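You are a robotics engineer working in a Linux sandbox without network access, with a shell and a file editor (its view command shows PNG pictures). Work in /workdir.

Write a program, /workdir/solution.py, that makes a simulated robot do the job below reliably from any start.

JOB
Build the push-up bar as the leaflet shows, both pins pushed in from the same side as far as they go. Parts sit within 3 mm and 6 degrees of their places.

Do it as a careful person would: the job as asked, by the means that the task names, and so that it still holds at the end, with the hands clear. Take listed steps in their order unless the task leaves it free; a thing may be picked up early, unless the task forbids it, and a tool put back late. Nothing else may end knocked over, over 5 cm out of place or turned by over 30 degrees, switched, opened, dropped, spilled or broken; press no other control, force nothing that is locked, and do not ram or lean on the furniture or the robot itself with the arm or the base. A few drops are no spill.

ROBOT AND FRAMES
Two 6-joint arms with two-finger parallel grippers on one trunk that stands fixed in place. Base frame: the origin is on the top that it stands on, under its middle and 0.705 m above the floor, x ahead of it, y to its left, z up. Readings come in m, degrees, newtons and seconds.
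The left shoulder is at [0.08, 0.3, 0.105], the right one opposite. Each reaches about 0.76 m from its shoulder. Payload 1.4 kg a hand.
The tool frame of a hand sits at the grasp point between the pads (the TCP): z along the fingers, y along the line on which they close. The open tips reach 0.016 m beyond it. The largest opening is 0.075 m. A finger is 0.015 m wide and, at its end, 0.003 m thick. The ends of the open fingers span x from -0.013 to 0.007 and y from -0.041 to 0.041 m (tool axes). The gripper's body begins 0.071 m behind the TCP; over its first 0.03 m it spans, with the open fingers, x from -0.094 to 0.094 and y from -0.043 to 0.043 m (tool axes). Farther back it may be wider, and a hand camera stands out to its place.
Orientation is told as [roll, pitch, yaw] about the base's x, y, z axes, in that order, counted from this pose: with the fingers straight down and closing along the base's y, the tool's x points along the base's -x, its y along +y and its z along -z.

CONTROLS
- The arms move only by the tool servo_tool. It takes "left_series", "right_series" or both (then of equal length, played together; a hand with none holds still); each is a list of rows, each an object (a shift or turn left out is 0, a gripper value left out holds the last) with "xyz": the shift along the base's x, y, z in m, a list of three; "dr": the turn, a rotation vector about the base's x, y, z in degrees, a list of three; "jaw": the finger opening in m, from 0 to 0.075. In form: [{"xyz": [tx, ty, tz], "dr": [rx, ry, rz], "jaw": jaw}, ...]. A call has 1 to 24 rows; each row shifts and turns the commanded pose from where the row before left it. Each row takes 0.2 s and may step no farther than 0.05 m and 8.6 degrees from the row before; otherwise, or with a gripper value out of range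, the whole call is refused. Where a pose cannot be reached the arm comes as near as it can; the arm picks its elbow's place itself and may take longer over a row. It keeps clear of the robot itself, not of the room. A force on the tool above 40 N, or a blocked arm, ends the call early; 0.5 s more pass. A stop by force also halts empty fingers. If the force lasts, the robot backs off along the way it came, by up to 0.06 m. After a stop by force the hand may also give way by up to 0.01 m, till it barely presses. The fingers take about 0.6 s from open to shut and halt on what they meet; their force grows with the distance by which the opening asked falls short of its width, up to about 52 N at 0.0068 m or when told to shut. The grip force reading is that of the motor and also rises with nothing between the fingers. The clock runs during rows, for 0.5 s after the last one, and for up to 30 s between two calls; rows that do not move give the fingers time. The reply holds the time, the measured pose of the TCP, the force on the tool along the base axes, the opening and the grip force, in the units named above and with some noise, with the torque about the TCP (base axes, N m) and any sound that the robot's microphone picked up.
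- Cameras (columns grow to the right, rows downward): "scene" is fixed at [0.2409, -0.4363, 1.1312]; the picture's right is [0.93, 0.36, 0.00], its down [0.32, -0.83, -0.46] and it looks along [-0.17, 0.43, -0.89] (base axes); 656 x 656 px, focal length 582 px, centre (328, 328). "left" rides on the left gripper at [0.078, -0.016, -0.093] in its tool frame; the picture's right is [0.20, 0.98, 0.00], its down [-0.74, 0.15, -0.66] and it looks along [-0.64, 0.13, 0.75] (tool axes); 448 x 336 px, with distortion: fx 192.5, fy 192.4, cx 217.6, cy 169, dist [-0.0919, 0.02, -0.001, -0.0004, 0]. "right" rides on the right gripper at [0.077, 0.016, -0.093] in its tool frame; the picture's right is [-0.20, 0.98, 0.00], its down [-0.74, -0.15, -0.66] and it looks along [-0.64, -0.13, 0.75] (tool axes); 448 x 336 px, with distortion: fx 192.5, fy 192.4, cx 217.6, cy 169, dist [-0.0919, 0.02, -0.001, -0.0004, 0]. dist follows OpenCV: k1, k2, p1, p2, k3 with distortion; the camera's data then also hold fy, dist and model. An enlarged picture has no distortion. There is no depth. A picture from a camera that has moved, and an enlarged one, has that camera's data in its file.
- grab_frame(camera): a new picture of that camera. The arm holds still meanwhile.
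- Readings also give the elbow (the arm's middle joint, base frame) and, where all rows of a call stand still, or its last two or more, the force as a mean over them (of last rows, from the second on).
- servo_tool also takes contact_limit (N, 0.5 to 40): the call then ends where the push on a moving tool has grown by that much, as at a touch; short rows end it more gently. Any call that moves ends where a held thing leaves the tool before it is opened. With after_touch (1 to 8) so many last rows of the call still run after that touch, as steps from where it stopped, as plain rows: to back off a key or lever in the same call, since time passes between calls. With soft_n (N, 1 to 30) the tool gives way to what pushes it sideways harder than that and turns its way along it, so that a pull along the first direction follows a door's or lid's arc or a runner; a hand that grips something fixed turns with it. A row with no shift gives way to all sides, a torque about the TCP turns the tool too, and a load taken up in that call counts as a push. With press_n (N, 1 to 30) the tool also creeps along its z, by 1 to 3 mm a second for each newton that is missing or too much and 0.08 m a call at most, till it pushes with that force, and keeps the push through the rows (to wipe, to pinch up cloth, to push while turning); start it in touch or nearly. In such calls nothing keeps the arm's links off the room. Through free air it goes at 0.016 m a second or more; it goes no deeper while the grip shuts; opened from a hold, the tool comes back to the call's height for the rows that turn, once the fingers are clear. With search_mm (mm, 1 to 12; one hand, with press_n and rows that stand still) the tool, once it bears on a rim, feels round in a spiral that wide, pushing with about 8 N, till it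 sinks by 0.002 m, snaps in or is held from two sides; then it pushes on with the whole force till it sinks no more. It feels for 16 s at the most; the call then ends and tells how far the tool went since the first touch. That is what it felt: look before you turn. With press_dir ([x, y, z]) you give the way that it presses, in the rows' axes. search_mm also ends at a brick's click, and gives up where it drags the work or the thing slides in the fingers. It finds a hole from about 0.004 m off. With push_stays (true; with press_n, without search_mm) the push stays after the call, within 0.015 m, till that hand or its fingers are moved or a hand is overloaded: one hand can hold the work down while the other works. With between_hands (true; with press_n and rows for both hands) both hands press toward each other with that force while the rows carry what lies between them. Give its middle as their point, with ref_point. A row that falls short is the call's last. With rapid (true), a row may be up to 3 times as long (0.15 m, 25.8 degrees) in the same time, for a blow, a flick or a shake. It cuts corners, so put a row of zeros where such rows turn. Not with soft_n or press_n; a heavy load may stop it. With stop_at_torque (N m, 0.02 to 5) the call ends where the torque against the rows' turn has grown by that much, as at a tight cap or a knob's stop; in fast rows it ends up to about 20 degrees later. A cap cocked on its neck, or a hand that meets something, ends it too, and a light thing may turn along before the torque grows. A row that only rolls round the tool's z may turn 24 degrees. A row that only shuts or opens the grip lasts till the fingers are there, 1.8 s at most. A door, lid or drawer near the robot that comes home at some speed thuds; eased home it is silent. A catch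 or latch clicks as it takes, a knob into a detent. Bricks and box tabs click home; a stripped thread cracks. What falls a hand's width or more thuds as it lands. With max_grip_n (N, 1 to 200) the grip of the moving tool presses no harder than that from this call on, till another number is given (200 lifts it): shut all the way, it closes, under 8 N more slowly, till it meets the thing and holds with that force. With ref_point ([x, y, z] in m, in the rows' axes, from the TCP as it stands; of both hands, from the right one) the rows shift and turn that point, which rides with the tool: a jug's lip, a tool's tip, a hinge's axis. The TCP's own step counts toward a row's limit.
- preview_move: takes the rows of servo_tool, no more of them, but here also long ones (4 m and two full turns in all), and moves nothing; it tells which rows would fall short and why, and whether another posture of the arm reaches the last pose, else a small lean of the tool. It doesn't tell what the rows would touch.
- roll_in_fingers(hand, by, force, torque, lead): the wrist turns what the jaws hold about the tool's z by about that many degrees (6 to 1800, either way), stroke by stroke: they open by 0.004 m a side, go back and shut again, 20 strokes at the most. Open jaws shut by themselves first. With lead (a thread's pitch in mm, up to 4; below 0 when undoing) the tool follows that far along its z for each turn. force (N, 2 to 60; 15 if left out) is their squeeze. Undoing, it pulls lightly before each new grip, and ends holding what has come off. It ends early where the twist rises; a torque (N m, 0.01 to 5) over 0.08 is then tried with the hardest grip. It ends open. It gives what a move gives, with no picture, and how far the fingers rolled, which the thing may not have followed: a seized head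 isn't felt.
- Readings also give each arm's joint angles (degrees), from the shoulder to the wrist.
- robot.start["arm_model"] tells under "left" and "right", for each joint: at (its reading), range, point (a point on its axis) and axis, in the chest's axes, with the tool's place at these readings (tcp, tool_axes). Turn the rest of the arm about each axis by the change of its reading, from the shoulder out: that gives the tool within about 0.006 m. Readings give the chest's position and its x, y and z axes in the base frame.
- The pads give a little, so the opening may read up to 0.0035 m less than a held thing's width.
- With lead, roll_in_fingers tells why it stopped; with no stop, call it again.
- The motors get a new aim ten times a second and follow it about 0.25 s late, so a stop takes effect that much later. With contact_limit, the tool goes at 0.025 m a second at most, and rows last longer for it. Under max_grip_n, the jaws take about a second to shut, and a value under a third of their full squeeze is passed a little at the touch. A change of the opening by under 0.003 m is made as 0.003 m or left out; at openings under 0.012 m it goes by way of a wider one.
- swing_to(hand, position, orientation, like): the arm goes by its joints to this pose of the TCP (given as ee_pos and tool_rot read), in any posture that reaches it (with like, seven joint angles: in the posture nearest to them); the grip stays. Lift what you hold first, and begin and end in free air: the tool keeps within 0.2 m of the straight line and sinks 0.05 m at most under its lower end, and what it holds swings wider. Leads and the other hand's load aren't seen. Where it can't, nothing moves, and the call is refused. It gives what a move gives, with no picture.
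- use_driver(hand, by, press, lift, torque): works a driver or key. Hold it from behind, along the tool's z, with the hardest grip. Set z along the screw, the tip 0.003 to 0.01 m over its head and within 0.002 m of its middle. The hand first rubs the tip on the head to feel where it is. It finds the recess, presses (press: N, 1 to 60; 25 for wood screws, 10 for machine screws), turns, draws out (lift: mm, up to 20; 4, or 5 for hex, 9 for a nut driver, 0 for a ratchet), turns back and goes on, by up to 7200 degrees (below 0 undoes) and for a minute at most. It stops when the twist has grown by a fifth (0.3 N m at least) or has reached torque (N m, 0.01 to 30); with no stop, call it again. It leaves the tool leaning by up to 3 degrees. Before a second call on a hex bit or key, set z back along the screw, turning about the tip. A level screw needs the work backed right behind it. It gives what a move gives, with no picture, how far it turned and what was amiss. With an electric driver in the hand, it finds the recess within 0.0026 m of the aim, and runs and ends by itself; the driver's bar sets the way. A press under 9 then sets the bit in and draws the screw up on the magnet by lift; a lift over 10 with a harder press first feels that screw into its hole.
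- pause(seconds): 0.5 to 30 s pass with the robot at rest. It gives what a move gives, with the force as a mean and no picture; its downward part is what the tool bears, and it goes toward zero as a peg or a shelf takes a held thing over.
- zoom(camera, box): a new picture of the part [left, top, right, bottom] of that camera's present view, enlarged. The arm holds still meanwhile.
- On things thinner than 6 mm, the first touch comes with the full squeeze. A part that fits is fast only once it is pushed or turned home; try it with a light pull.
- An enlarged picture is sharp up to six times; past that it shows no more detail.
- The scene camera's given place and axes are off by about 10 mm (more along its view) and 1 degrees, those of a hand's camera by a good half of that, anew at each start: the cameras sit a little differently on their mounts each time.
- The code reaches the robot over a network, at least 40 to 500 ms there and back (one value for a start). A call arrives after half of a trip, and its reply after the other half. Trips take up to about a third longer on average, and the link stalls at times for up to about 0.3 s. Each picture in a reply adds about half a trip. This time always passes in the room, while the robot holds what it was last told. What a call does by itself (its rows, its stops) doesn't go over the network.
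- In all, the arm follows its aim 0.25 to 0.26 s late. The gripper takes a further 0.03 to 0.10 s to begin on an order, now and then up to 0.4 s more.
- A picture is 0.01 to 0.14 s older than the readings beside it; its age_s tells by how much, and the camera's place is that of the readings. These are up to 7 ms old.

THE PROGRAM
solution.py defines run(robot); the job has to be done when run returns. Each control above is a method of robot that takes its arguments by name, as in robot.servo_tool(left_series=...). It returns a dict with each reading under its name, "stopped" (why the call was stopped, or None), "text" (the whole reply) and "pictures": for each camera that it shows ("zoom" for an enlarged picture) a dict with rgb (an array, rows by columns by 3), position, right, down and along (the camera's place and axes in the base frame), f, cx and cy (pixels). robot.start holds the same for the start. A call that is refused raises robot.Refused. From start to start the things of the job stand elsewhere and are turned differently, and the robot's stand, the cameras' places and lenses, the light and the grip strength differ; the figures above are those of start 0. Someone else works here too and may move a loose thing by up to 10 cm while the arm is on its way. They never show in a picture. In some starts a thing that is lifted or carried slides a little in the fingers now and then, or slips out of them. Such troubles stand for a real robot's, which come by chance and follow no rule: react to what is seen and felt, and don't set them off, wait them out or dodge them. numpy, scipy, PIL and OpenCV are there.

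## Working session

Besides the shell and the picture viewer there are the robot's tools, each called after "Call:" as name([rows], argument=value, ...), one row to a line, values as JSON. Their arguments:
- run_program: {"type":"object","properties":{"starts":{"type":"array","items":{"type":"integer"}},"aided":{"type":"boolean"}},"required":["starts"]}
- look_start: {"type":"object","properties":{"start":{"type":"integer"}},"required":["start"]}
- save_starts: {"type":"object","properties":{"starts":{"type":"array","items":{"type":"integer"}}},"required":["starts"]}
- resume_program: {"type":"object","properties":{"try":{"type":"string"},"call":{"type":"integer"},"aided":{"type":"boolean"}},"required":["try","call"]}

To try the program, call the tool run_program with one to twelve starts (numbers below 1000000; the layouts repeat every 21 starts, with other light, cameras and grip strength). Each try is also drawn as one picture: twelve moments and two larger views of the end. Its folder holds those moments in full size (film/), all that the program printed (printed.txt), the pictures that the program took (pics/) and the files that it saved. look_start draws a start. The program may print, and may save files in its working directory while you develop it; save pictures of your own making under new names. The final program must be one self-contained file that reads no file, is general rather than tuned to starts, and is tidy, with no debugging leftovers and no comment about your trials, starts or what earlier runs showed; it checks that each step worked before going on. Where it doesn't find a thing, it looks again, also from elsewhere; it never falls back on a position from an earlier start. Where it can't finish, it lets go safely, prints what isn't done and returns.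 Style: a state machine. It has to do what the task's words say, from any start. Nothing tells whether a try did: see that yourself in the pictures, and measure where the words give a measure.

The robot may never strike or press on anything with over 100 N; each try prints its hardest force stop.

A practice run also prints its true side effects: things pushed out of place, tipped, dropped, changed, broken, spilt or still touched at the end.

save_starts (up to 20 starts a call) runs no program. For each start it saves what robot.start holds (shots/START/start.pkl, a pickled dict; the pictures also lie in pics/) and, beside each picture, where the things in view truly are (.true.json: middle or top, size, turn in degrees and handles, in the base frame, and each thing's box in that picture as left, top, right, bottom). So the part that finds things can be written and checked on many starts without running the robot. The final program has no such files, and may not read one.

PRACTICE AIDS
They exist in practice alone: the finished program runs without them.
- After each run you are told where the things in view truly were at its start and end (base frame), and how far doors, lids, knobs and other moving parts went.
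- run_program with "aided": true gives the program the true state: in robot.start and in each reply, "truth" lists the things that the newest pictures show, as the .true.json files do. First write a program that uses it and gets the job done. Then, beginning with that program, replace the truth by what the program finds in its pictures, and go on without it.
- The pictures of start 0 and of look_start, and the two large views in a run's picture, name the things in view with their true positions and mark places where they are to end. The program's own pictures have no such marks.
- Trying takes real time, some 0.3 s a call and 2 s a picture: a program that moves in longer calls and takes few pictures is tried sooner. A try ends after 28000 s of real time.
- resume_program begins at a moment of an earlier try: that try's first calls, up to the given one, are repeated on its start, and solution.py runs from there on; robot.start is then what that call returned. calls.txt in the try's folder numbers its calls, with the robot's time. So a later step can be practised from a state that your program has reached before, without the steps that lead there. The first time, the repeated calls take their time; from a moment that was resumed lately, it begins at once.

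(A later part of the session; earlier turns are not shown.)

```bash
cd /workdir && cat src/arm.py src/world.py
```

```text
# -------------------------------------------------------------------- arms

class Drift:
    """Learns how the true tool pose departs from the read one. A Kalman filter holds offsets of
    the joints, of the foot and of the tool, and a rest that fades as the posture changes."""

    def __init__(self, hand):
        self.hand, self.q, self.mean = hand, None, np.zeros(24)
        self.rest = spread(2.0, 0.45)
        sizes = [np.radians([1.3, 1.6, 1.6, 2.6, 2.6, 2.6]) ** 2, np.diag(spread(4, 0.6)),
                 np.diag(spread(3.5, 0.6)), np.diag(self.rest)]
        self.covariance = self.at_first = np.diag(np.concatenate(sizes))

    def basis(self, q):
        foot, upper, fore, wrist, tool = links(self.hand, q)
        pivot = apply(tool, -WRIST_TO_TCP)
        axes = [EZ, upper[:3, 1], fore[:3, 1], wrist[:3, 1], wrist[:3, 0], tool[:3, 2], EX, EY, EZ]
        points = [link[:3, 3] for link in (foot, upper, fore, wrist)] + [pivot] * 2 + [foot[:3, 3]] * 3
        back = tool[:3, :3].T
        turns = np.vstack([back @ np.cross(axes, tool[:3, 3] - points).T, back @ np.transpose(axes)])
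        return np.hstack([turns, np.vstack([back, np.zeros((3, 3))]), np.eye(6), np.eye(6)]
                         )[:, [*range(6), 9, 10, 11, 6, 7, 8, *range(12, 24)]]

    def state_at(self, q):
        keep = np.ones(24)
        if self.q is not None:
            keep[18:] = math.exp(-np.sum((q - self.q) ** 2) / 45 ** 2)
        covariance = self.covariance * np.outer(keep, keep)
        covariance[18:, 18:] += (1 - keep[-1] ** 2) * self.rest + spread(0.6, 0.15)
        return self.mean * keep, covariance

    def error(self, q):
        return self.basis(q) @ self.state_at(q)[0]

    def doubt(self, q):
        basis = self.basis(q)
        return basis @ self.state_at(q)[1] @ basis.T

    def unsettle(self):
        """Trusts what has been learnt less."""
        self.covariance = 0.8 * self.covariance + 0.2 * self.at_first

    def learn(self, q, error, doubt):
        """Takes in the error and its covariance as a fit has left them."""
        (mean, covariance), basis = self.state_at(q), self.basis(q)
        before = basis @ covariance @ basis.T
        gain = covariance @ basis.T @ np.linalg.inv(before)
        self.q, self.mean = q, mean + gain @ (error - basis @ mean)
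        self.covariance = covariance - gain @ (before - doubt) @ gain.T


class Arm:
    """One arm with its hand and camera. Its joints stick until the command leads them by a
    friction band, so every move adds that lead, joint by joint, in the direction of travel."""

    def __init__(self, robot, hand):
        self.robot, self.hand, self.drift = robot, hand, Drift(hand)
        self.lens = robot.start["pictures"][hand]
        self.command = read_tool(robot.start, hand)
        self.mount = inv(self.command) @ camera_pose(self.lens)
        self.tool = Body("tool", palm_shape())
        box = Shape(margin=0.005).solid(corners((-0.014, 0.014), (-0.014, 0.014), (-0.028, 0)))
        self.camera = Body(hand, box, self.mount, self.tool)
        self.hold = Body("hold", parent=self.tool)
        self.fingers = [Body("finger", finger_shape(side), parent=self.tool) for side in (-1, 1)]
        self.links = [Body("link", shape) for shape in link_shapes()]
        self.bodies = [self.tool, self.camera, *self.fingers, *self.links]
        self.lead = np.array([[-0.45, -1.6, -1.2, -1.0, -0.95, -0.8], [0.45, 1.3, 0.6, 1.0, 0.95, 0.8]])
        self.shut = self.jolted = False
        self.note(robot.start)

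    def note(self, reply):
        self.reply, self.width = reply, reply[self.hand + "_grip_width"]
        for side, finger in zip((-1, 1), self.fingers):
            finger.local = pose([0, side * self.width / 2, 0])
        self.stands_at(read_tool(reply, self.hand))

    def stands_at(self, read):
        self.read, self.q = read, inverse(self.hand, read)
        self.tool.local = nudged(read, self.drift.error(self.q))
        for body, where in zip(self.links, links(self.hand, self.q)):
            body.local = where

    def fingertips(self):
        return np.vstack([finger.cloud()[:24] for finger in self.fingers])

    def learn(self, doubt):
        """Keeps what a fit has found out about the tool's true pose."""
        self.drift.learn(self.q, twist_to(self.read, self.tool.local), doubt)

    def joints_for(self, goal, rounds=3):
        """The joint readings at which the tool truly is at the goal, or None."""
        q = inverse(self.hand, goal)
        for _ in range(rounds):
            if q is not None:
                q = inverse(self.hand, goal @ inv(nudged(np.eye(4), self.drift.error(q))))
        return q

    def lag(self):
        commanded = inverse(self.hand, self.command)
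        return np.zeros(6) if commanded is None else commanded - self.q

    def play(self, commands, jaw=None):
        """Sends commanded poses, one row each."""
        for first in range(0, len(commands), 24):
            poses = [self.command, *commands[first:first + 24]]
            rows = [{"xyz": (b[:3, 3] - a[:3, 3]).tolist(),
                     "dr": np.degrees(rotvec(b[:3, :3] @ a[:3, :3].T)).tolist()}
                    for a, b in zip(poses, poses[1:])]
            if jaw is not None:
                rows[0]["jaw"] = float(jaw)
            self.note(self.robot.servo_tool(**{self.hand + "_series": rows}))
            self.command = poses[-1]
            if self.reply["stopped"] or "out of reach" in self.reply["text"]:
                self.command, self.jolted = self.read.copy(), True
                raise Setback("the %s arm was stopped: %s" % (self.hand, self.reply["stopped"]))

    def rebase(self):
        """After a stop the commanded pose is known only roughly; this sets it anew."""
        goal, reply = self.read, self.reply
        self.note(self.robot.swing_to(hand=self.hand, position=list(reply[self.hand + "_ee_pos"]),
                                      orientation=list(reply[self.hand + "_tool_rot"])))
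        self.command, self.jolted = goal, False

    def send(self, joints):
        """Commands the given joint angles one after the other, then lets the arm come to rest."""
        commands, last = [], self.command
        for q in joints:
            goal = forward(self.hand, np.clip(q, JOINT_LOW + 0.3, JOINT_HIGH - 0.3))
            distance, angle = gap(last, goal)
            count = max(1, math.ceil(max(distance / 0.048, angle / 8.3)))
            commands += [between(last, goal, (k + 1) / count) for k in range(count)]
            last = goal
        self.play(commands + [last] * 2)

    def follow(self, path, free=True):
        """Takes the joints through the given angles. Free moves teach the friction bands."""
        start, at, lag = self.q, self.q, self.lag()
        moving = np.abs(np.array(path) - start).max(0) > [0.08, 0.1, 0.1, 0.15, 0.15, 0.25]
        way, run, joints = np.zeros(6), np.zeros(6), []
        for q in path:
            new = np.where(moving & (np.abs(q - at) > 1e-3), np.sign(q - at), way)
            way, run = new, np.where(new == way, run, 0) + np.abs(q - at)
            held = np.clip(lag, *(self.lead.mean(0) + 0.6 * (self.lead - self.lead.mean(0))))
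            wanted = np.where(way == 0, held, np.where(way > 0, self.lead[1], self.lead[0]))
            if not joints and np.abs(wanted - lag).max() > 0.6:
                joints.append(at + lag + 0.85 * (wanted - lag))
            lag, at = wanted, np.where(way != 0, q, at)
            joints.append(at + lag)
        self.send(joints)
        for i, lag in enumerate(self.lag()):
            if free and way[i]:
                side, gain = int(way[i] > 0), 0.7 if run[i] > 1.2 else 0.3
                surprise = gain * np.clip(lag - self.lead[side, i], -1, 1)
                self.lead[side, i] += surprise
                self.lead[1 - side, i] += 0.6 * surprise

    def swing(self, path):
        """Follows a path of joint angles at travelling speed, easing in and out."""
        path = np.array([self.q, *path])
        steps = np.diff(path, axis=0)
        marks = np.r_[0, np.cumsum(np.abs(steps / [4.5, 4.5, 5, 7, 7, 12]).max(1) + 1e-6)]
        count = max(2, math.ceil(marks[-1]))
        shares = np.r_[0.3, np.arange(1, count), count - 0.45, count - 0.15, count] / count
        self.follow(np.array([np.interp(shares * marks[-1], marks, q) for q in path.T]).T)

    def line(self, goal, speed=0.06, free=True):
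        """Straight move of the tool to a true pose."""
        start = self.tool.pose
        distance, angle = gap(start, goal)
        count = max(1, math.ceil(max(distance / (0.2 * speed), angle / (60 * speed))))
        shares = [(k + 1) / count for k in range(count)]
        if distance > 0.008:
            shares.insert(-1, 1 - 0.3 / count)
        path = [self.joints_for(between(start, goal, share)) for share in shares]
        if any(q is None for q in path) or joint_margin(path[-1]) < 0.5:
            raise Setback("the %s arm cannot reach there" % self.hand)
        self.follow(path, free)

    def relax(self):
        """Takes the strain off the joints, so that the hand stays put when it lets go."""
        self.send([self.q + self.lead.mean(0)])

    def grip(self, opening):
        self.play([self.command], min(opening, 0.075))
        self.shut = opening == 0


# -------------------------------------------------------------------- world

FLAT = spread((0.8, 0.8, 0.2), (0.05, 0.05, 0.3))
WOBBLY = spread(0.5, (1.0, 0.8, 0.8))
IN_PLACE = spread((2, 2, 1.5), 2)
IN_FINGERS = spread((2.5, 1.5, 2.5), (1.2, 3.5, 1.2))
SLID = spread((6, 1.5, 6), (1.5, 12, 1.5))
STEADY = spread(0.5, 0.25)
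SURPRISE = spread(3, 0.8)   # how far a hand is sought beyond what is known of its error
SEEN = 0.55                 # the share of a thing's edges that a picture has to bear out
PIXELS_PER_M = 2400


def around(point, radius):
    return point + corners(*[(-radius, radius)] * 3)


class World:
    """The robot and the things as they are believed to stand, kept in line with pictures."""

    def __init__(self, robot):
        self.robot, self.chance = robot, np.random.default_rng(0)
        self.arms = {hand: Arm(robot, hand) for hand in SIDE}
        self.lens = robot.start["pictures"]["scene"]
        self.eye = Body("scene", local=camera_pose(self.lens))
        self.stand = Body("stand", stand_shape())
        self.sole, self.tray = Thing(sole_kind()), Thing(tray_kind())
        upright, pin, tray = upright_kind(), pin_kind(), self.tray
        self.parts = [Thing(upright, pose([x, 0.055, RACK_TOP + 0.0005]), tray) for x in (-0.105, -0.035)]
        self.parts += [Thing(bar_kind(), pose([0, -0.055, TRAY_FLOOR + BAR_RADIUS]), tray)]
        self.parts += [Thing(pin, pose([x, 0.055, TRAY_FLOOR + PIN_SHAFT]), tray) for x in (0.04, 0.105)]
        self.known = set(self.parts)

    def things(self):
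        """The things whose places are known."""
        return [thing for thing in (self.sole, self.tray, *self.parts)
                if all(link in self.known for link in thing.chain() if isinstance(link, Thing))]

    def family(self, body):
        return [thing for thing in self.things() if body in thing.chain()]

    def machine(self):
        return [self.stand, *self.arms["left"].bodies, *self.arms["right"].bodies]

    def blockers(self):
        return self.machine() + self.things()

    def ground(self, points):
        """Heights of the flat tops under some points."""
        tops = Solids([self.stand, *(thing for thing in (self.sole, self.tray) if thing in self.known)])
        return np.max([z * (tops.distance(level(points[:, :2], z - 0.001)) < 0)
                       for z in (TRAY_FLOOR, RACK_TOP, SOLE_HEIGHT)], axis=0)

    # ---- taking pictures

    def zoom(self, points, arm=None):
        """A picture of these points, by the arm's camera or else the scene camera."""
        camera, lens = (arm.camera, arm.lens) if arm else (self.eye, self.lens)
        size = np.array(lens["rgb"].shape[1::-1])
        rays = np.clip(project(camera, 1.0, 0.0, points)[0], -1.4, 1.4)
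        rays *= 1 + lens.get("dist", [0.0])[0] * (rays ** 2).sum(1, keepdims=True).clip(0, 1.5)
        pixels = np.clip(rays * lens["f"] + [lens["cx"], lens["cy"]], 0, size)
        low, high = pixels.min(0), pixels.max(0)
        needed = 1.15 * ((high - low) / size).max() + 0.03
        fine_enough = lens["f"] / np.linalg.norm(points.mean(0) - camera.pose[:3, 3]) / PIXELS_PER_M
        span = np.floor(size * np.clip(max(needed, fine_enough), 0.17, 1))
        corner = np.floor(np.clip((low + high - span) / 2, 0, size - span))
        box = [int(v) for v in (*corner, *(corner + span))]
        return Picture(self.robot.zoom(camera=camera.name, box=box)["pictures"]["zoom"], camera)

    def overview(self):
        return Picture(self.robot.grab_frame(camera="scene")["pictures"]["scene"], self.eye)

    def sees(self, pictures, *bodies):
        """Whether the pictures show the bodies where they are believed to be (None: not in view)."""
        blockers = self.blockers()
        shares, counts = np.array([support([picture], bodies, blockers) for picture in pictures]).T
        if counts.sum() <= 15:
            return None
        return bool(shares @ counts > SEEN * counts.sum() and (shares[counts > 60] > 0.35).all())

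    # ---- fitting

    def match(self, pictures, bodies, free, widths=(0, 1.5, 1.5, 2.5), blockers=None):
        """Fits the free bodies so that the bodies suit the pictures, and returns their covariances.
        Until the fit is convincing it starts anew from searches of these widths, in standard deviations."""
        blockers = blockers or self.blockers()
        priors = best = {body: body.local for body in free}
        leeway = {body: doubt + SURPRISE * (body.name == "tool") for body, doubt in free.items()}
        roving = [body for body in free if free[body] is not FLAT]
        top, repeats = -math.inf, 0
        for width in widths:
            for body in free:
                body.local = priors[body]
            roving.reverse()
            for body in roving if width else []:
                own = [picture for picture in pictures if body in picture.camera.chain()]
                explore(own or pictures, bodies, body, width ** 2 * leeway[body], blockers, self.chance)
            found = fit(pictures, bodies, free, blockers, priors=priors, spacing=6.0)
            hits, weights = evidence(pictures, bodies, blockers)
            score = (hits - 0.4) @ weights - 0.03 * sum(
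                math.log(1 + strain(twist_to(priors[body], body.local), free[body]) / 15) for body in free)
            repeats = 0 if score > top + 0.03 * weights.sum() else repeats + (score > top - 0.03 * weights.sum())
            if score > top:
                top, doubts, best = score, found, {body: body.local for body in free}
                share = hits @ weights / max(weights.sum(), 1e-9)
            if share > 0.92 - 0.07 * min(repeats, 4):
                break
        for body in free:
            body.local = best[body]
        return doubts

    def look(self, arms, points, loose):
        """Takes pictures of the points and fits the hands, the sole, the tray and the loose bodies.
        Returns the hands and loose bodies that the pictures do not bear out."""
        pictures = [self.zoom(points, arm) for arm in arms]
        if Solids(self.machine()).hide(self.eye, points).mean() < 0.75:
            pictures.append(self.zoom(points))
        return self.refit(arms, pictures, loose)

    def refit(self, arms, pictures, loose):
        things, tools = self.things(), [arm.tool for arm in arms]
        free = {arm.tool: arm.drift.doubt(arm.q) for arm in arms}
        free |= {thing: FLAT for thing in (self.sole, self.tray) if thing in things} | loose
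        fixed = [thing for thing in things if not any(arm.tool in thing.chain() for arm in self.arms.values())]
        own = {body: self.family(body) or [body] for body in free}
        before = {body: body.local for body in free}
        bodies = list(dict.fromkeys(itertools.chain(fixed, *(own[body] for body in loose))))
        doubts = self.match(pictures, bodies, free, (0, 1.5, 2, 1.5, 3, 2, 4, 3, 5, 4))
        verdicts = {body: self.sees(pictures, *own[body]) for body in free if body not in tools}
        verdicts |= {tool: self.sees([picture], *fixed) for tool, picture in zip(tools, pictures)}
        missing = [body for body in (*tools, *loose) if verdicts[body] is False]
        for body in free:
            if not verdicts[body] or any(other in loose for other in missing):
                body.local = before[body]
            elif body in tools:
                arms[tools.index(body)].learn(doubts[body])
        return missing

    def aim_scene_camera(self):
        """Corrects the scene camera's place by the arms' base plates."""
        picture, machine, prior = self.overview(), self.machine(), self.eye.local
        self.match([picture], [self.stand], {self.eye: spread((7, 7, 12), 0.7)}, (1.5,) * 4, machine)
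        if support([picture], [self.stand], machine)[0] < SEEN:
            self.eye.local = prior

    def aim_hand_camera(self, arm, pictures):
        """Corrects a hand camera's place on its mount by the fingers."""
        hand = [arm.tool, *arm.fingers]
        self.match(pictures, arm.fingers, {arm.camera: spread((3.5, 3.5, 7), 0.5)}, (1.5,) * 4, hand)
        if support(pictures, arm.fingers, hand)[0] < SEEN:
            arm.camera.local = arm.mount

    def level(self, pictures, loose):
        """Lays the sole and the tray flat, where they and the loose bodies suit the pictures best."""
        things = [thing for thing in (self.sole, self.tray) if thing in self.known]
        free = {thing: spread((10, 10, 0.05), (0.02, 0.02, 2)) for thing in things} | loose
        priors = {body: body.local for body in free}
        for thing in things:
            where = thing.pose
            heading = spin(EZ, math.degrees(math.atan2(where[1, 0], where[0, 0])))
            priors[thing] = shifted(heading @ thing.kind.restings[0], where[:3, 3] * [1, 1, 0])
        fit(pictures, [self.stand, *self.things()], free, self.blockers(), (4, 4, 4, 3, 2, 2, 2), priors)

    # ---- finding

    def confirm(self, thing):
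        """Whether a thing has a known place, and the scene camera shows nothing against it."""
        if thing not in self.things():
            return False
        was, pictures = thing.local, [self.zoom(thing.cloud())]
        self.match(pictures, [thing], {thing: IN_PLACE if thing in self.parts else 16 * FLAT})
        verdict = self.sees(pictures, thing)
        if not verdict or gap(was, thing.local)[0] < 0.001:
            thing.local = was
        return verdict is not False

    def find(self, thing, picture, centre, radius, arm=None, hints=()):
        """Seeks a thing around a point of the picture, and makes sure of it in a closer picture,
        which is returned (None if it is not found). Hints are further poses to try."""
        self.known.discard(thing)
        was, parent, small = thing.pose, thing.parent, thing in self.parts
        covers = self.machine() + [part for part in self.things() if part in self.parts]
        play = spread(4, 6) if small else spread((6, 6, 0.1), (0.02, 0.02, 3))
        places = propose(picture, thing, centre, radius, self.ground if small else lambda _: 0.0, covers)
        if thing is self.tray:
            places += [where @ spin(EZ, 180) for where in places[:2]]
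        self.known.add(thing)
        family, ranked = self.family(thing), []
        for where in [*places, *hints]:
            thing.place(where)
            fit([picture], family, {thing: play}, self.blockers(), (4, 3, 2, 2), spacing=3.0)
            share, count = support([picture], family, self.blockers())
            ranked.append((share * count / (count + 5) + 0.3 * colour_match(picture, thing, self.blockers()),
                           thing.pose))
        for _, where in sorted(ranked, key=lambda item: -item[0])[:3]:
            thing.place(nearest_twin(thing.kind, where, was))
            closer = self.zoom(thing.cloud(), arm)
            self.match([closer], family, {thing: play + spread((0, 0, 8), (0.4, 0.4, 0))})
            if self.sees([closer], *family) and colour_match(closer, thing, self.blockers()) > 0.2:
                return closer
        thing.place(was, parent)
        self.known.discard(thing)
        return None
```

```bash
cd /workdir && cat src/plan.py
```

```text
# ----------------------------------------------------------------- planning

SPARE = 0.02            # how much wider than a part the fingers open
BACK_OFF = 0.055        # how far the hand stands back from a grasp
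LIFT = 0.038            # how far a part is lifted out of its holder
HOVER = 0.026           # how far a part stands off from the mouth of its seat
FAIR = 0.1              # the rating from which no better plan is sought
DETOUR = 0.25           # what laying a part down counts against a plan


def hand_probes():
    """Balls that cover a shut hand: place, radius, the room wanted round them, and their finger."""
    rows = []
    for side in (-1, 1):
        sections = finger_sections(side)
        for a, b in zip(sections, sections[1:]):
            for share, across in itertools.product((0, 0.34, 0.67), (0, 0.5)):
                ring = a + share * (b - a)
                for point in ring + across * (np.roll(ring, 1, 0) - ring):
                    rows.append([*point, 0, np.interp(point[2], [-0.05, 0, 0.01], [0.008, 0.003, 0.0015]), side])
    balls = [(corners(np.linspace(-0.082, 0, 5), np.linspace(-0.033, 0.033, 4), [-0.073]), 0.014),
             (corners([-0.044], [0], np.linspace(-0.11, -0.17, 3)), 0.032),
             (corners(np.linspace(0, 0.06, 4), [0], [-0.12]), 0.012),
             (corners([0.086], [-0.016, 0.016], [-0.104]), 0.02)]
    return np.array(rows + [[*point, radius, 0.012, 0] for points, radius in balls for point in points])


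HAND_PROBES = hand_probes()
FOREARM_PROBES = corners(np.linspace(0, FOREARM, 7), [0], [FOREARM_RISE])
WRIST_PROBES = np.array([[0, 0, -0.035], [0.06, 0, -WRIST_LINK]])


@dataclass(eq=False)
class Seat:
    """Where a part is to go. It travels down the body's z, the last stretch of that in the fit."""
    name: str
    kind: Kind
    body: Body
    depth: float = 0.0                              # the length of the fit
    span: float = 0.0                               # half the part's extent along x, where it enters
    snug: float = 0.0025                            # the gap that may be left
    marks: list = field(default_factory=list)       # the places of parts on which the seat depends
    lying: np.ndarray = field(default_factory=lambda: np.eye(4))     # the part's pose in the body
    part: Thing = None

    def back(self, distance):
        """The part's pose that far short of home."""
        return self.body.pose @ pose(distance * EZ) @ self.lying

    def offset(self, part):
        """How far a part is short of home, its leading end to the side, and how it is turned."""
        home = self.back(0)
        where = nearest_twin(self.kind, part.pose, home)
        ends = corners((-self.span, self.span), [0], [-self.depth])
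        misses = apply(inv(self.body.pose) @ where @ inv(self.lying), ends) - ends
        turned = gap(home, where)[1]
        if not self.span:
            turned = math.degrees(math.acos(min(1.0, home[:3, 2] @ where[:3, 2])))
        return misses[:, 2].max(), np.hypot(*misses[:, :2].T).max(), turned

    def is_entered_by(self, part):
        short, aside, turned = self.offset(part)
        return -0.004 < short < self.depth - 0.004 and aside < 0.008 and turned < 8

    def is_filled_by(self, part):
        short, aside, turned = self.offset(part)
        return -0.003 < short < self.snug + 0.001 and aside < 0.004 and turned < 5

    def take(self, part):
        part.parent, part.local = self.body, self.lying


class Planner:
    """Rates poses of one arm among some bodies: 1 is ample, below 0 impossible."""

    def __init__(self, arm, bodies):
        self.arm, self.room = arm, Solids(bodies)

    def rate_joints(self, q, tool, width, load=(), wanted=1.0):
        foot, upper, fore, wrist, _ = links(self.arm.hand, q)
        probes = HAND_PROBES
        hand = apply(tool, probes[:, :3] + np.outer(probes[:, 5], EY) * width / 2)
        points = np.vstack([hand, apply(fore, FOREARM_PROBES), apply(wrist, WRIST_PROBES),
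                            apply(tool, np.reshape(load, (-1, 3)))])
        radii = np.r_[probes[:, 3], np.full(9, 0.04), np.zeros(len(load))]
        needs = np.r_[probes[:, 4], np.full(9, 0.012), np.full(len(load), 0.004)].clip(0.004 * (wanted - 1))
        clear = np.minimum(self.room.distance(points), points[:, 2]) - radii
        own = apply(inv(upper), hand)
        own[:, 2] -= own[:, 2].clip(-SHOULDER_UP, UPPER_ARM)
        own_clear = (np.linalg.norm(own, axis=1) - probes[:, 3]).min() - 0.05
        return min(1.0, (clear / needs).min(), own_clear / 0.02, (joint_margin(q) - 2) / 8)

    def rate(self, tools, width, floor=0.0):
        """The worst rating of some poses; gives up once it is no better than the floor."""
        worst = 1.0
        for tool in tools:
            if tool[2, 2] > 0.3 or joint_margin(inverse(self.arm.hand, tool)) < -4:
                return -1.0
            q = self.arm.joints_for(tool, 1)
            worst = min(worst, -1.0 if q is None else self.rate_joints(q, tool, width))
            if worst <= floor:
                break
        return worst

    def best_twin(self, kind, grasp, places):
        """The rating of a grasp at all these places of a part, and the twin that serves best."""
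        best = (-1.0, None)
        for twin in kind.twins:
            tools = [place @ twin @ grasp.pose for place in places]
            tilt = 0.25 * abs(tools[0][2, 1])
            if 1 - tilt > best[0]:
                floor = max(best[0] + tilt, 0)
                rating = self.rate([*tools, tools[0] @ pose(-BACK_OFF * EZ)], grasp.width + SPARE, floor)
                if rating > floor:
                    rating = min(rating, self.rate(tools[:1], grasp.width) + 0.5)
                if rating > 0.15 and rating - tilt > best[0]:
                    best = (rating - tilt, twin)
        return best

    def pick(self, kind, where, grasp):
        return self.best_twin(kind, grasp, [where, shifted(where, LIFT * EZ)])

    def put(self, seat, grasp):
        return self.best_twin(seat.kind, grasp, [seat.back(0), seat.back(seat.depth + HOVER)])

    def takes(self, part):
        return [Plan(rating - grasp.cost, self, grasp, twin) for grasp in part.kind.grasps
                for rating, twin in [self.pick(part.kind, part.pose, grasp)] if twin is not None]

    def gives(self, seat):
        return [Plan(rating - grasp.cost, self, grasp, twin) for grasp in seat.kind.grasps
                for rating, twin in [self.put(seat, grasp)] if twin is not None]

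    def route(self, goal, width, load=()):
        """Joint angles that lead to the goal, arching over whatever is in the way."""
        start, shares, best = self.arm.q, np.linspace(0, 1, 17)[1:], (-9.0, None)
        for lift, lead in itertools.product((0, 8, 16, 26, 38), (0.0, 0.12)):
            eased = np.clip((shares - lead) / (1 - 2 * lead), 0, 1)
            arch = np.minimum(1, np.minimum(shares, 1 - shares) / 0.25)
            path = start + np.outer(eased, goal - start) + np.outer(arch, [0, -lift, -0.2 * lift, 0, 0, 0])
            path = np.clip(path, JOINT_LOW + 2, JOINT_HIGH - 2)
            rating = min(self.rate_joints(q, nudged(forward(self.arm.hand, q), self.arm.drift.error(q)),
                                          width, load, 1 + 5 * height)
                         + max(0, (10 - joint_margin(q)) / 8)
                         for q, height in zip(path[:-1], arch))
            best = max(best, (rating - lift / 200, path), key=lambda item: item[0])
            if rating > 0.95:
                break
        if best[0] < min(0, self.rate_joints(start, self.arm.tool.pose, width, load)) - 0.2:
            raise Setback("no clear way for the %s arm" % self.arm.hand)
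        return best[1]

    def viewpoints(self, point, cost):
        """Yields joint angles at which the hand's camera has a point in view and the arm has
        ample room, in the order of the cost, which is asked of the camera and the joint angles.
        Those that cost 3 or more are of no use."""
        arm, chance, views = self.arm, np.random.default_rng(0), []
        across, down, depth = chance.uniform([-0.7, -0.6, 0.17], [0.7, 0.4, 0.42], (30000, 3)).T
        seen = apply(arm.camera.pose, np.c_[across * depth, down * depth, depth])
        hand, margins = Solids([arm.tool, *arm.fingers]), 0.12 * np.vstack([np.eye(3), -np.eye(3)])
        hidden = np.any([hand.hide(arm.camera, seen + np.outer(depth, shift)) for shift in margins], axis=0)
        seen = apply(inv(arm.tool.pose), seen[~hidden])
        turns = chance.uniform([0, 0, 0], [360, 85, 360], (len(seen), 3))
        for frame, offset in zip(Rotation.from_euler("zyz", turns, degrees=True).as_matrix() @ TOOL_DOWN, seen):
            tool = pose(point - frame @ offset, frame)
            q = inverse(arm.hand, tool)
            if joint_margin(q) > 10:
                views.append((cost(Body("camera", local=tool @ arm.camera.local), q), q, tool))
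        for price, q, tool in sorted(views, key=lambda view: view[0]):
            if price < 3 and self.rate_joints(q, tool, arm.width, (), 10) > 0.95:
                yield q


@dataclass
class Plan:
    rating: float
    planner: Planner
    grasp: Grasp
    twin: np.ndarray        # of the part, as it is picked
    target: Seat = None


def best_first(plans):
    return sorted(filter(None, plans), key=lambda plan: -plan.rating)


def best_of(plans, rate, most=None):
    """The best of some plans once a further pose is rated too (None if none passes)."""
    best = None
    for plan in best_first(plans)[:most]:
        if best and plan.rating <= best.rating:
            break
        rating, twin = rate(plan.planner, plan.grasp)
        if twin is not None:
            best = best_first([best, replace(plan, rating=min(plan.rating, rating - plan.grasp.cost))])[0]
    return best


def plan_to(target, takes, most=None):
    """The best of the ways to take a part that also bring it to the target."""
    plan = best_of(takes, lambda planner, grasp: planner.put(target, grasp), most)
    return plan and replace(plan, target=target)


def plan_detour(places, takes, gives=None):
    """The best way to lay a part down, and so that it can be gripped anew in one of the given ways.
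    Each place is a list of spots; later places are tried only while no good way is known."""
    plans = []
    for spots in places if takes and gives != [] else []:
        for spot in spots:
            again = gives and best_of(gives, lambda planner, grasp: planner.pick(spot.kind, spot.back(0), grasp), 16)
            plan = plan_to(spot, takes, 24) if again or not gives else None
            if plan:
                plans.append(replace(plan, rating=min(plan.rating, (again or plan).rating) - DETOUR))
        if any(plan.rating > FAIR - DETOUR for plan in plans):
            break
    return next(iter(best_first(plans)), None)
```

```bash
cd /workdir && cat src/job.py
```

```text
# ------------------------------------------------------------ state machine

class State(enum.Enum):
    WAKE = enum.auto()          # lift the hands and check how the cameras sit
    SURVEY = enum.auto()        # find everything, and note which seats are filled
    CHOOSE = enum.auto()        # take the leaflet's next step and plan a grasp
    FETCH = enum.auto()         # grip the part and lift it
    CARRY = enum.auto()         # bring it before its seat, or over a spot to lay it on
    ENTER = enum.auto()         # line it up and start it into the seat
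    PUSH = enum.auto()          # push it home
    LAY = enum.auto()           # lay it down, to grip it anew
    RELEASE = enum.auto()       # let go, and see that it stays
    INSPECT = enum.auto()       # with the hands clear, check the whole work
    RECOVER = enum.auto()       # back out after a setback
    GIVE_UP = enum.auto()       # put down what is held and tell what is not done
    DONE = enum.auto()


MOST_SETBACKS, MOST_DETOURS = 20, 12
WORK_AREA = corners(np.linspace(0.12, 0.55, 8), np.linspace(-0.22, 0.38, 10), (0.01, 0.1))
SEARCH_AREAS = corners((0.1, 0.28, 0.46), (-0.24, -0.06, 0.12, 0.3), [0.0])
PARKING = {"left": [[-bearing, -15, 90, 70, 90, 0] for bearing in (50, 70)],
           "right": [[-bearing, *rest, 90, 0] for bearing in (60, 45, 85)
                     for rest in ([0, 90, 70], [30, 65, 55])]}


def leaflet(world):
    """The seats, in the order in which the leaflet fills them."""
    upright, _, bar, pin, _ = (part.kind for part in world.parts)
    sockets = {name: Body("socket", socket_shape(), parent=Body("end", None, pose(x * EX), world.sole))
               for name, x in (("first", -SOCKET_X), ("second", SOCKET_X))}
    forks = Body("forks", parent=Body("middle", None, pose(HOLE_Z * EZ), world.sole))
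    return [*(Seat(name + " upright", upright, socket, TENON, 0.01, marks=[socket])
              for name, socket in sockets.items()),
            Seat("grip bar", bar, forks, UPRIGHT_TOP - HOLE_Z + BAR_RADIUS, SOCKET_X, marks=[*sockets.values()]),
            *(Seat(name + " pin", pin, Body("hole", None, facing_y(-1, UPRIGHT_HALF, 0, HOLE_Z), socket),
                   PIN_SHAFT, snug=0.001, marks=[socket, forks]) for name, socket in sockets.items())]


class Job:
    def __init__(self, robot):
        self.robot, self.world = robot, World(robot)
        self.arm, self.helper = self.world.arms["left"], self.world.arms["right"]
        self.seats = leaflet(self.world)
        self.pin_seats = self.seats[-2:]
        self.keep_out = []          # room that belongs to other things
        self.lookers = [self.arm]   # the arms whose cameras are on the work
        self.part = self.grasp = self.target = None
        self.play = IN_FINGERS      # how far the held part may be from where it is believed to be
        self.way_out = None         # a tool pose to which the arm can back out in a straight line
        self.lifted = None          # the joint angles at which the held part was lifted
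        self.retried = False        # whether its target has had a second try since it was chosen
        self.setbacks, self.detours = [], 0

    def run(self, state=State.WAKE):
        while state is not State.DONE:
            try:
                state = self.step(state)
            except (Setback, self.robot.Refused, ValueError) as trouble:
                self.setbacks.append(trouble)
                state = State.RECOVER if len(self.setbacks) <= MOST_SETBACKS else State.GIVE_UP

    def step(self, state):
        return getattr(self, state.name.lower())()

    # ---- moving

    def holding(self):
        return self.part is not None and self.part.parent is self.arm.hold

    def planner(self, arm, leave_out=()):
        bodies = [body for body in self.world.blockers()
                  if body not in (*arm.bodies, *leave_out) and body.parent is not arm.hold]
        return Planner(arm, bodies + self.keep_out)

    def travel(self, arm, goal):
        """Takes an arm through free air to a tool pose or to joint angles."""
        q = goal if goal.ndim == 1 else arm.joints_for(goal)
        if joint_margin(q) < 1:
            raise Setback("the %s arm cannot reach there" % arm.hand)
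        load = apply(inv(arm.tool.pose), self.part.cloud()) if self.holding() and arm is self.arm else ()
        arm.swing(self.planner(arm).route(q, arm.width, load))

    def park(self, arm):
        """Swings an arm outward, to where it hides least of the work from the scene camera.
        An arm that holds a part goes back over the place where that lay."""
        def hidden(q):
            bodies = [Body("link", body.shape, where)
                      for body, where in zip([*arm.links, arm.tool], links(arm.hand, q))]
            return Solids(bodies).hide(self.world.eye, WORK_AREA).sum()

        laden = arm is self.arm and self.holding()
        goal = self.lifted if laden else min(np.array(PARKING[arm.hand], float), key=hidden)
        if np.abs(goal - arm.q).max() > 5:
            self.travel(arm, goal)
        self.lookers = [self.arm]

    def bring(self, distance, speed=0.06):
        """Takes the held part in a straight line to that distance from its target."""
        self.arm.line(self.tool_at(self.target.back(distance)), speed, free=distance > self.target.depth)

    def tool_at(self, where):
        """The tool pose that puts the held part at a pose."""
        return where @ inv(self.part.pose) @ self.arm.tool.pose

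    def held_grasp(self):
        return Grasp(inv(self.part.pose) @ self.arm.tool.pose, self.grasp.width, 0.0)

    def hover(self, target):
        """Takes the held part through free air to just before a target."""
        twin = self.planner(self.arm).put(target, self.held_grasp())[1]
        if twin is None:
            raise Setback("the place for the %s is out of reach" % self.part.name)
        self.part.local = self.part.local @ inv(twin)
        goal, self.way_out = self.tool_at(target.back(target.depth + HOVER)), None
        self.travel(self.arm, goal)
        self.target, self.way_out = target, goal

    def let_go(self):
        arm = self.arm
        arm.relax()
        arm.grip(self.grasp.width + SPARE)
        self.part.place(self.part.pose)
        self.way_out = arm.tool.pose @ pose(-BACK_OFF * EZ)
        self.back_out()

    def back_out(self):
        goal, self.way_out = self.way_out, None
        if goal is not None:
            self.arm.line(goal, free=False)

    # ---- looking

    def expect(self, points, loose):
        """Looks at the work; whatever is loose has to be about where it is believed to be."""
        missing = self.world.look(self.lookers, points, loose)
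        if any(body in loose or body is self.arm.tool for body in missing):
            raise Setback("not seen as expected: " + ", ".join(body.name for body in missing))

    def marks(self):
        """The target's marks, set straight, with the leeway that they and the sole have."""
        for mark in self.target.marks:
            mark.local = np.eye(4)
        return {mark: WOBBLY for mark in self.target.marks} | {self.world.sole: FLAT for _ in self.target.marks}

    def sight(self):
        """Looks at the held part and at its target. Returns how the part stands to that."""
        part, target = self.part, self.target
        if abs(self.arm.width - self.grasp.width) > 0.007:
            raise Setback("the %s has slipped from the fingers" % part.name)
        mouth = apply(target.back(target.depth), np.vstack(part.shape.hulls))
        ends = apply(target.body.pose, corners((-target.span, target.span), [0], [0]))
        points = np.vstack([part.cloud(), mouth, *(around(end, 0.03) for end in ends)])
        self.expect(points, {self.arm.hold: self.play} | self.marks())
        if self.play is SLID:
            self.play = IN_FINGERS
        return target.offset(part)

    def take_bearings(self, arm, point, cost, tries=3):
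        """Tries viewpoints for a point until the arm's camera has shown how its hand truly stands."""
        for view in itertools.islice(self.planner(arm).viewpoints(point, cost), tries):
            self.travel(arm, view)
            if not self.world.look([arm], around(point, 0.12), {}) and arm.drift.q is not None:
                return True
        return False

    def watch(self):
        """Sets the helper's camera where it sees the mouth of the seat from the side."""
        world, helper, frame = self.world, self.helper, self.target.body.pose
        points = apply(frame, np.outer(np.linspace(0.002, 0.05, 5), EZ))
        solids = Solids([body for body in world.blockers() if body not in (*helper.bodies, self.part)])

        def cost(camera, _):
            sight = camera.pose[:3, 3] - frame[:3, 3]
            return (3 * abs(unit(sight) @ frame[:3, 2] - 0.5) + 4 * abs(unit(sight)[2] - 0.3)
                    + 4 * np.linalg.norm(sight) + 5 * solids.hide(camera, points).mean())

        if self.take_bearings(helper, points[2], cost):
            self.lookers = [self.arm, helper]
        return helper in self.lookers

    def show_pin(self):
        """A pin's tilt in the fingers shows only from the side. Where the helper has no such view
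        of the pin's seat, it is shown the pin farther along the sole."""
        seat, sole = self.target, self.world.sole.pose
        along = sole[:3, 0] * np.sign(sole[:3, 0] @ (sole - seat.body.pose)[:3, 3])
        for shift, tilt in itertools.product((0.21, 0.13), (0, 15, -15)):
            where = shifted(seat.back(seat.depth), shift * along) @ spin(EX, tilt)
            stage = Seat("stage", seat.kind, Body("stage", None, where))
            if self.planner(self.arm).put(stage, self.held_grasp())[1] is not None:
                self.hover(stage)
                if self.watch():
                    self.sight()
                    self.play = STEADY
                    break
        self.park(self.helper)

    def searches(self, thing, overview):
        """Pictures in which to seek a thing, each with the centre and radius of its area and
        its arm: first the scene camera's, then those of the hands, from near its last place on."""
        world, last = self.world, thing.pose[:3, 3] * [1, 1, 0]
        areas = sorted([last, *SEARCH_AREAS], key=lambda centre: np.linalg.norm(centre - last))
        if thing not in world.parts:
            yield overview, WORK_AREA.mean(0), 0.42, None
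        for centre in areas[:len(areas) if thing in world.parts else 0]:
            yield world.zoom(around(centre, 0.16) * [1, 1, 0.3]), centre, 0.14, None
        for centre in areas:
            arm = world.arms["left" if centre[1] > 0 else "right"]
            self.park(self.helper if arm is self.arm else self.arm)
            self.take_bearings(arm, centre, lambda camera, _: gap(camera.pose, pose(centre + 0.35 * EZ))[0], 1)
            yield world.zoom(around(centre, 0.3) * [1, 1, 0], arm), centre, 0.16, arm

    def seek(self, thing, overview):
        """Finds a thing that is not where it was. Returns a close picture of it."""
        hints = [seat.back(0) for seat in self.seats if seat.kind is thing.kind]
        hints += [thing.pose] if thing in self.world.known else []
        self.world.known.discard(thing)
        for picture, centre, radius, arm in self.searches(thing, overview):
            closer = self.world.find(thing, picture, centre, radius, arm, hints)
            if closer:
                return closer
        raise Setback("the %s is nowhere to be seen" % thing.name)

    def take_stock(self):
        """With the hands out of the way, makes sure of every thing's place and of the seats."""
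        world = self.world
        self.park(self.helper)
        self.park(self.arm)
        overview = world.overview()
        for seat in self.seats:
            for mark in seat.marks:
                mark.local = np.eye(4)
        moved = [thing for thing in (world.sole, world.tray) if not world.confirm(thing)]
        closer = [self.seek(thing, overview) for thing in moved]
        if moved:
            world.level([overview, *closer], {} if self.keep_out else {world.eye: spread((6, 6, 10), 0.6)})
        if not self.keep_out:
            self.map_table()
        loose = [part for part in world.parts if part.parent is not self.arm.hold]
        for part in [part for part in loose if not world.confirm(part)]:
            self.seek(part, overview)
        for seat in self.seats:
            seat.part = next((part for part in loose if part.kind is seat.kind and seat.is_filled_by(part)), None)
            if seat.part:
                seat.take(seat.part)

    def map_table(self):
        """Turns the sole's x toward the tray, and leaves the room beyond the tray and
        behind the pole to other things."""
        sole, tray = self.world.sole, self.world.tray
        if sole.pose[:3, 0] @ (tray.pose - sole.pose)[:3, 3] < 0:
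            sole.local = sole.local @ spin(EZ, 180)
        beyond = Shape().solid(corners((0.17, 0.6), (0.0, 0.6), (0, 0.22)))
        beyond.solid(corners((0.03, 0.6), (0.2, 0.6), (0, 0.2)))
        behind = Shape().solid(corners((-0.6, -0.05), (-0.25, 0.2), (0, 0.3)))
        self.keep_out = [Body("other things", beyond, tray.pose), Body("leaflet", behind)]

    # ---- planning

    def planners(self, part):
        """A planner for each arm with the other one parked; first the arm that holds the part or is nearer."""
        pairs = [(self.arm, self.helper), (self.helper, self.arm)]
        if not self.holding():
            pairs.sort(key=lambda pair: np.linalg.norm(arm_foot(pair[0].hand) - part.pose[:3, 3]))
        return [self.planner(arm, [part, *other.bodies]) for arm, other in pairs]

    def places(self, kind, room):
        """Free places to lay a part on, the tray first, each as a list of spots at various turns.
        They lie between things that stand on the table, so there is table under them."""
        world = self.world
        standing = [world.sole.cloud(), world.tray.cloud(), np.array([arm_foot(hand) for hand in SIDE])]
        table = ConvexHull(np.vstack(standing)[:, :2]).equations
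        grid = corners(np.arange(0.12, 0.6, 0.06), np.arange(-0.3, 0.4, 0.06), [0.0])
        grid = grid[(grid[:, :2] @ table[:, :2].T + table[:, 2]).max(1) < -0.02]
        grid = sorted(grid, key=lambda point: np.linalg.norm(point - world.sole.pose[:3, 3]))
        hull = np.vstack(kind.shape.hulls)
        cloud = np.vstack([hull, (hull + hull.mean(0)) / 2])
        for point in [*apply(world.tray.pose, [(-0.03, -0.04, 0), (0.04, -0.04, 0)]), *grid]:
            body, spots = Body("spot", None, pose([*point[:2], world.ground(point[None])[0]])), []
            for yaw in range(0, 360, 30):
                lying = spin(EZ, yaw) @ kind.restings[0]
                lying = shifted(lying, -apply(lying, hull).mean(0) * [1, 1, 0])
                points = apply(body.pose @ lying, cloud)
                if room.distance(points + 0.002 * EZ).min() > 0 and np.ptp(world.ground(points)) == 0:
                    spots.append(Seat("spot", kind, body, lying=lying))
            yield spots

    def plan(self, part, seat):
        """How to bring a part to a seat or, with no seat given, to lay it down."""
        takes, gives, plans = [], [], []
        for planner in self.planners(part):
            if not self.holding():
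                takes += planner.takes(part)
            elif planner.arm is self.arm:
                takes += [Plan(1.0, planner, self.held_grasp(), np.eye(4))]
            plans = best_first([*plans, seat and plan_to(seat, takes)])
            if not (plans and plans[0].rating > FAIR) and self.detours < MOST_DETOURS:
                gives = seat and gives + planner.gives(seat)
                plans = best_first([*plans, plan_detour(self.places(part.kind, planner.room), takes, gives)])
            if plans and plans[0].rating > FAIR - DETOUR:
                break
        if not plans:
            raise Setback("no way to bring the %s to its place" % part.name)
        return plans[0]

    def choose_side(self, pin):
        """Both pins go in from one side, the one where the hands have more room."""
        def face(side):
            for seat in self.pin_seats:
                seat.body.local = facing_y(side, UPRIGHT_HALF, 0, HOLE_Z)

        def ease(side):
            face(side)
            return min(max((plan.rating for planner in self.planners(pin) for plan in planner.gives(seat)),
                           default=-9.0) for seat in self.pin_seats)

        face(-1 if ease(-1) > 0.1 else max((-1, 1), key=ease))

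    # ---- states

    def wake(self):
        for arm in (self.arm, self.helper):
            arm.swing([arm.q + [0, -4, -6, -2, 0, 0], arm.q + [0, -14, -8, -4, 0, 0]])
            pictures = [self.world.zoom(arm.fingertips(), arm)]
            self.park(arm)
            pictures.append(self.world.zoom(arm.fingertips(), arm))
            self.world.aim_hand_camera(arm, pictures)
        self.world.aim_scene_camera()
        return State.SURVEY

    def survey(self):
        self.take_stock()
        return State.CHOOSE

    def choose(self):
        seat = next((seat for seat in self.seats if seat.part is None), None)
        if seat is None:
            return State.INSPECT
        if not self.holding():
            spare = [part for part in self.world.parts
                     if part.kind is seat.kind and all(part is not other.part for other in self.seats)]
            self.part = min(spare, key=lambda part: gap(part.pose, seat.back(0))[0])
        if seat is self.pin_seats[0] and not self.pin_seats[1].part and not seat.is_entered_by(self.part):
            self.choose_side(self.part)
        plan = self.plan(self.part, seat if self.part.kind is seat.kind else None)
        if plan.planner.arm is not self.arm:
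            self.arm, self.helper = self.helper, self.arm
            self.park(self.helper)
        self.part.local = self.part.local @ plan.twin
        self.grasp, self.target, self.retried = plan.grasp, plan.target, False
        return State.CARRY if self.holding() else State.FETCH

    def fetch(self):
        arm, part, grasp = self.arm, self.part, self.grasp
        if abs(arm.width - grasp.width - SPARE) > 0.004:
            arm.grip(grasp.width + SPARE)
        joints = inverse(arm.hand, part.pose @ grasp.pose)
        if arm.drift.q is None and not self.take_bearings(
                arm, part.pose[:3, 3], lambda _, q: np.linalg.norm(q - joints) / 100):
            raise Setback("the %s hand's camera shows nothing that is known" % arm.hand)
        self.travel(arm, part.pose @ grasp.pose @ pose(-BACK_OFF * EZ))
        self.way_out = arm.tool.pose
        for back in (0.02, 0.0):
            self.expect(np.vstack([part.cloud(), around(part.pose[:3, 3], 0.04)]), {part: IN_PLACE})
            arm.line(part.pose @ grasp.pose @ pose(-back * EZ))
        arm.grip(0.0)
        if abs(arm.width - grasp.width) > 0.006:
            raise Setback("the fingers did not close on the %s" % part.name)
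        entered = self.target.is_entered_by(part)
        arm.hold.local, part.parent, part.local = np.eye(4), arm.hold, inv(grasp.pose)
        self.play = IN_FINGERS
        if entered:
            part.place(nearest_twin(part.kind, part.pose, self.target.back(0)), arm.hold)
            self.way_out = self.tool_at(self.target.back(self.target.depth + HOVER))
            self.lifted = arm.joints_for(self.way_out)
            return State.PUSH
        self.way_out = shifted(arm.tool.pose, LIFT * EZ)
        self.lifted = arm.joints_for(shifted(self.way_out, 0.02 * EZ))
        self.back_out()
        return State.CARRY

    def carry(self):
        target = self.target
        self.hover(target)
        if target in self.pin_seats and not self.watch():
            self.show_pin()
            self.hover(target)
        self.sight()
        return State.ENTER if target in self.seats else State.LAY

    def enter(self):
        seat, misses = self.target, 0
        for attempt in range(8):
            self.bring(seat.depth + 0.005, 0.04)
            if self.sight()[1] < 0.0012 + 0.0001 * attempt:
                self.bring(seat.depth - 0.008, 0.04)
                self.sight()
                if seat.is_entered_by(self.part):
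                    return State.PUSH
                misses += 1
            self.bring(seat.depth + 0.023)
            if misses == 3:
                break
        raise Setback("the %s does not go in" % seat.name)

    def push(self):
        """In short stages, and at the end a little past home, so that the part truly bears.
        A part that sticks near home is let go, to settle or be gripped anew."""
        seat, past = self.target, 0.002
        short = seat.offset(self.part)[0]
        while past < 0.007 and seat.is_entered_by(self.part):
            aim = short - 0.014 if short > 0.018 else -past
            self.bring(aim, 0.04)
            before, short = short, self.sight()[0]
            if aim < 0 and short < seat.snug:
                return State.RELEASE
            if aim < 0 or before - short < 0.004:
                past += 0.0015
        if seat.is_entered_by(self.part) and short < seat.depth / 3:
            return State.RELEASE
        raise Setback("the %s does not go home" % seat.name)

    def lay(self):
        self.bring(0.008)
        self.sight()
        self.bring(-0.001, 0.03)
        self.detours += 1
        return State.RELEASE

    def release(self):
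        part, target = self.part, self.target
        self.let_go()
        target.take(part)
        self.expect(np.vstack([part.cloud(), around(part.pose[:3, 3], 0.04)]),
                    {part: IN_PLACE if target in self.seats else spread(3, 3)})
        if target in self.seats:
            if not target.is_filled_by(part):
                raise Setback("the %s is not home" % target.name)
            target.part = part
            target.take(part)
        self.park(self.helper)
        return State.CHOOSE

    def inspect(self):
        self.take_stock()
        if any(seat.part is None for seat in self.seats):
            raise Setback("a part has come loose")
        print("The push-up bar is built, with both pins pushed home from the same side.")
        return State.DONE

    def recover(self):
        """A part that is still held gets a second try before everything is looked over again."""
        arm, self.play = self.arm, SLID
        for each in (self.arm, self.helper):
            each.drift.unsettle()
            if each.jolted:
                each.rebase()
        if self.holding() and abs(arm.width - self.grasp.width) > 0.007:
            self.part.place(self.part.pose)
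            self.world.known.discard(self.part)
        if arm.shut and not self.holding():
            arm.grip(self.grasp.width + SPARE)
        self.back_out()
        again, self.retried = self.holding() and not self.retried, True
        return State.CARRY if again else State.SURVEY

    def give_up(self):
        for step in (self.recover, self.set_down, lambda: self.park(self.helper), lambda: self.park(self.arm)):
            with contextlib.suppress(Setback, self.robot.Refused, ValueError):
                step()
        undone = ", ".join(seat.name for seat in self.seats if seat.part is None)
        print("Not done: %s (%s)." % (undone or "the last check", self.setbacks[-1]))
        return State.DONE

    def set_down(self):
        """Lays a held part on a free spot or, failing that, on whatever lies under it."""
        if self.holding():
            with contextlib.suppress(Setback):
                self.hover(self.plan(self.part, None).target)
            cloud = self.part.cloud()
            drop = (cloud[:, 2] - self.world.ground(cloud)).min()
            self.arm.line(shifted(self.arm.tool.pose, -drop * EZ), free=False)
            self.let_go()


def run(robot):
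    Job(robot).run()
```

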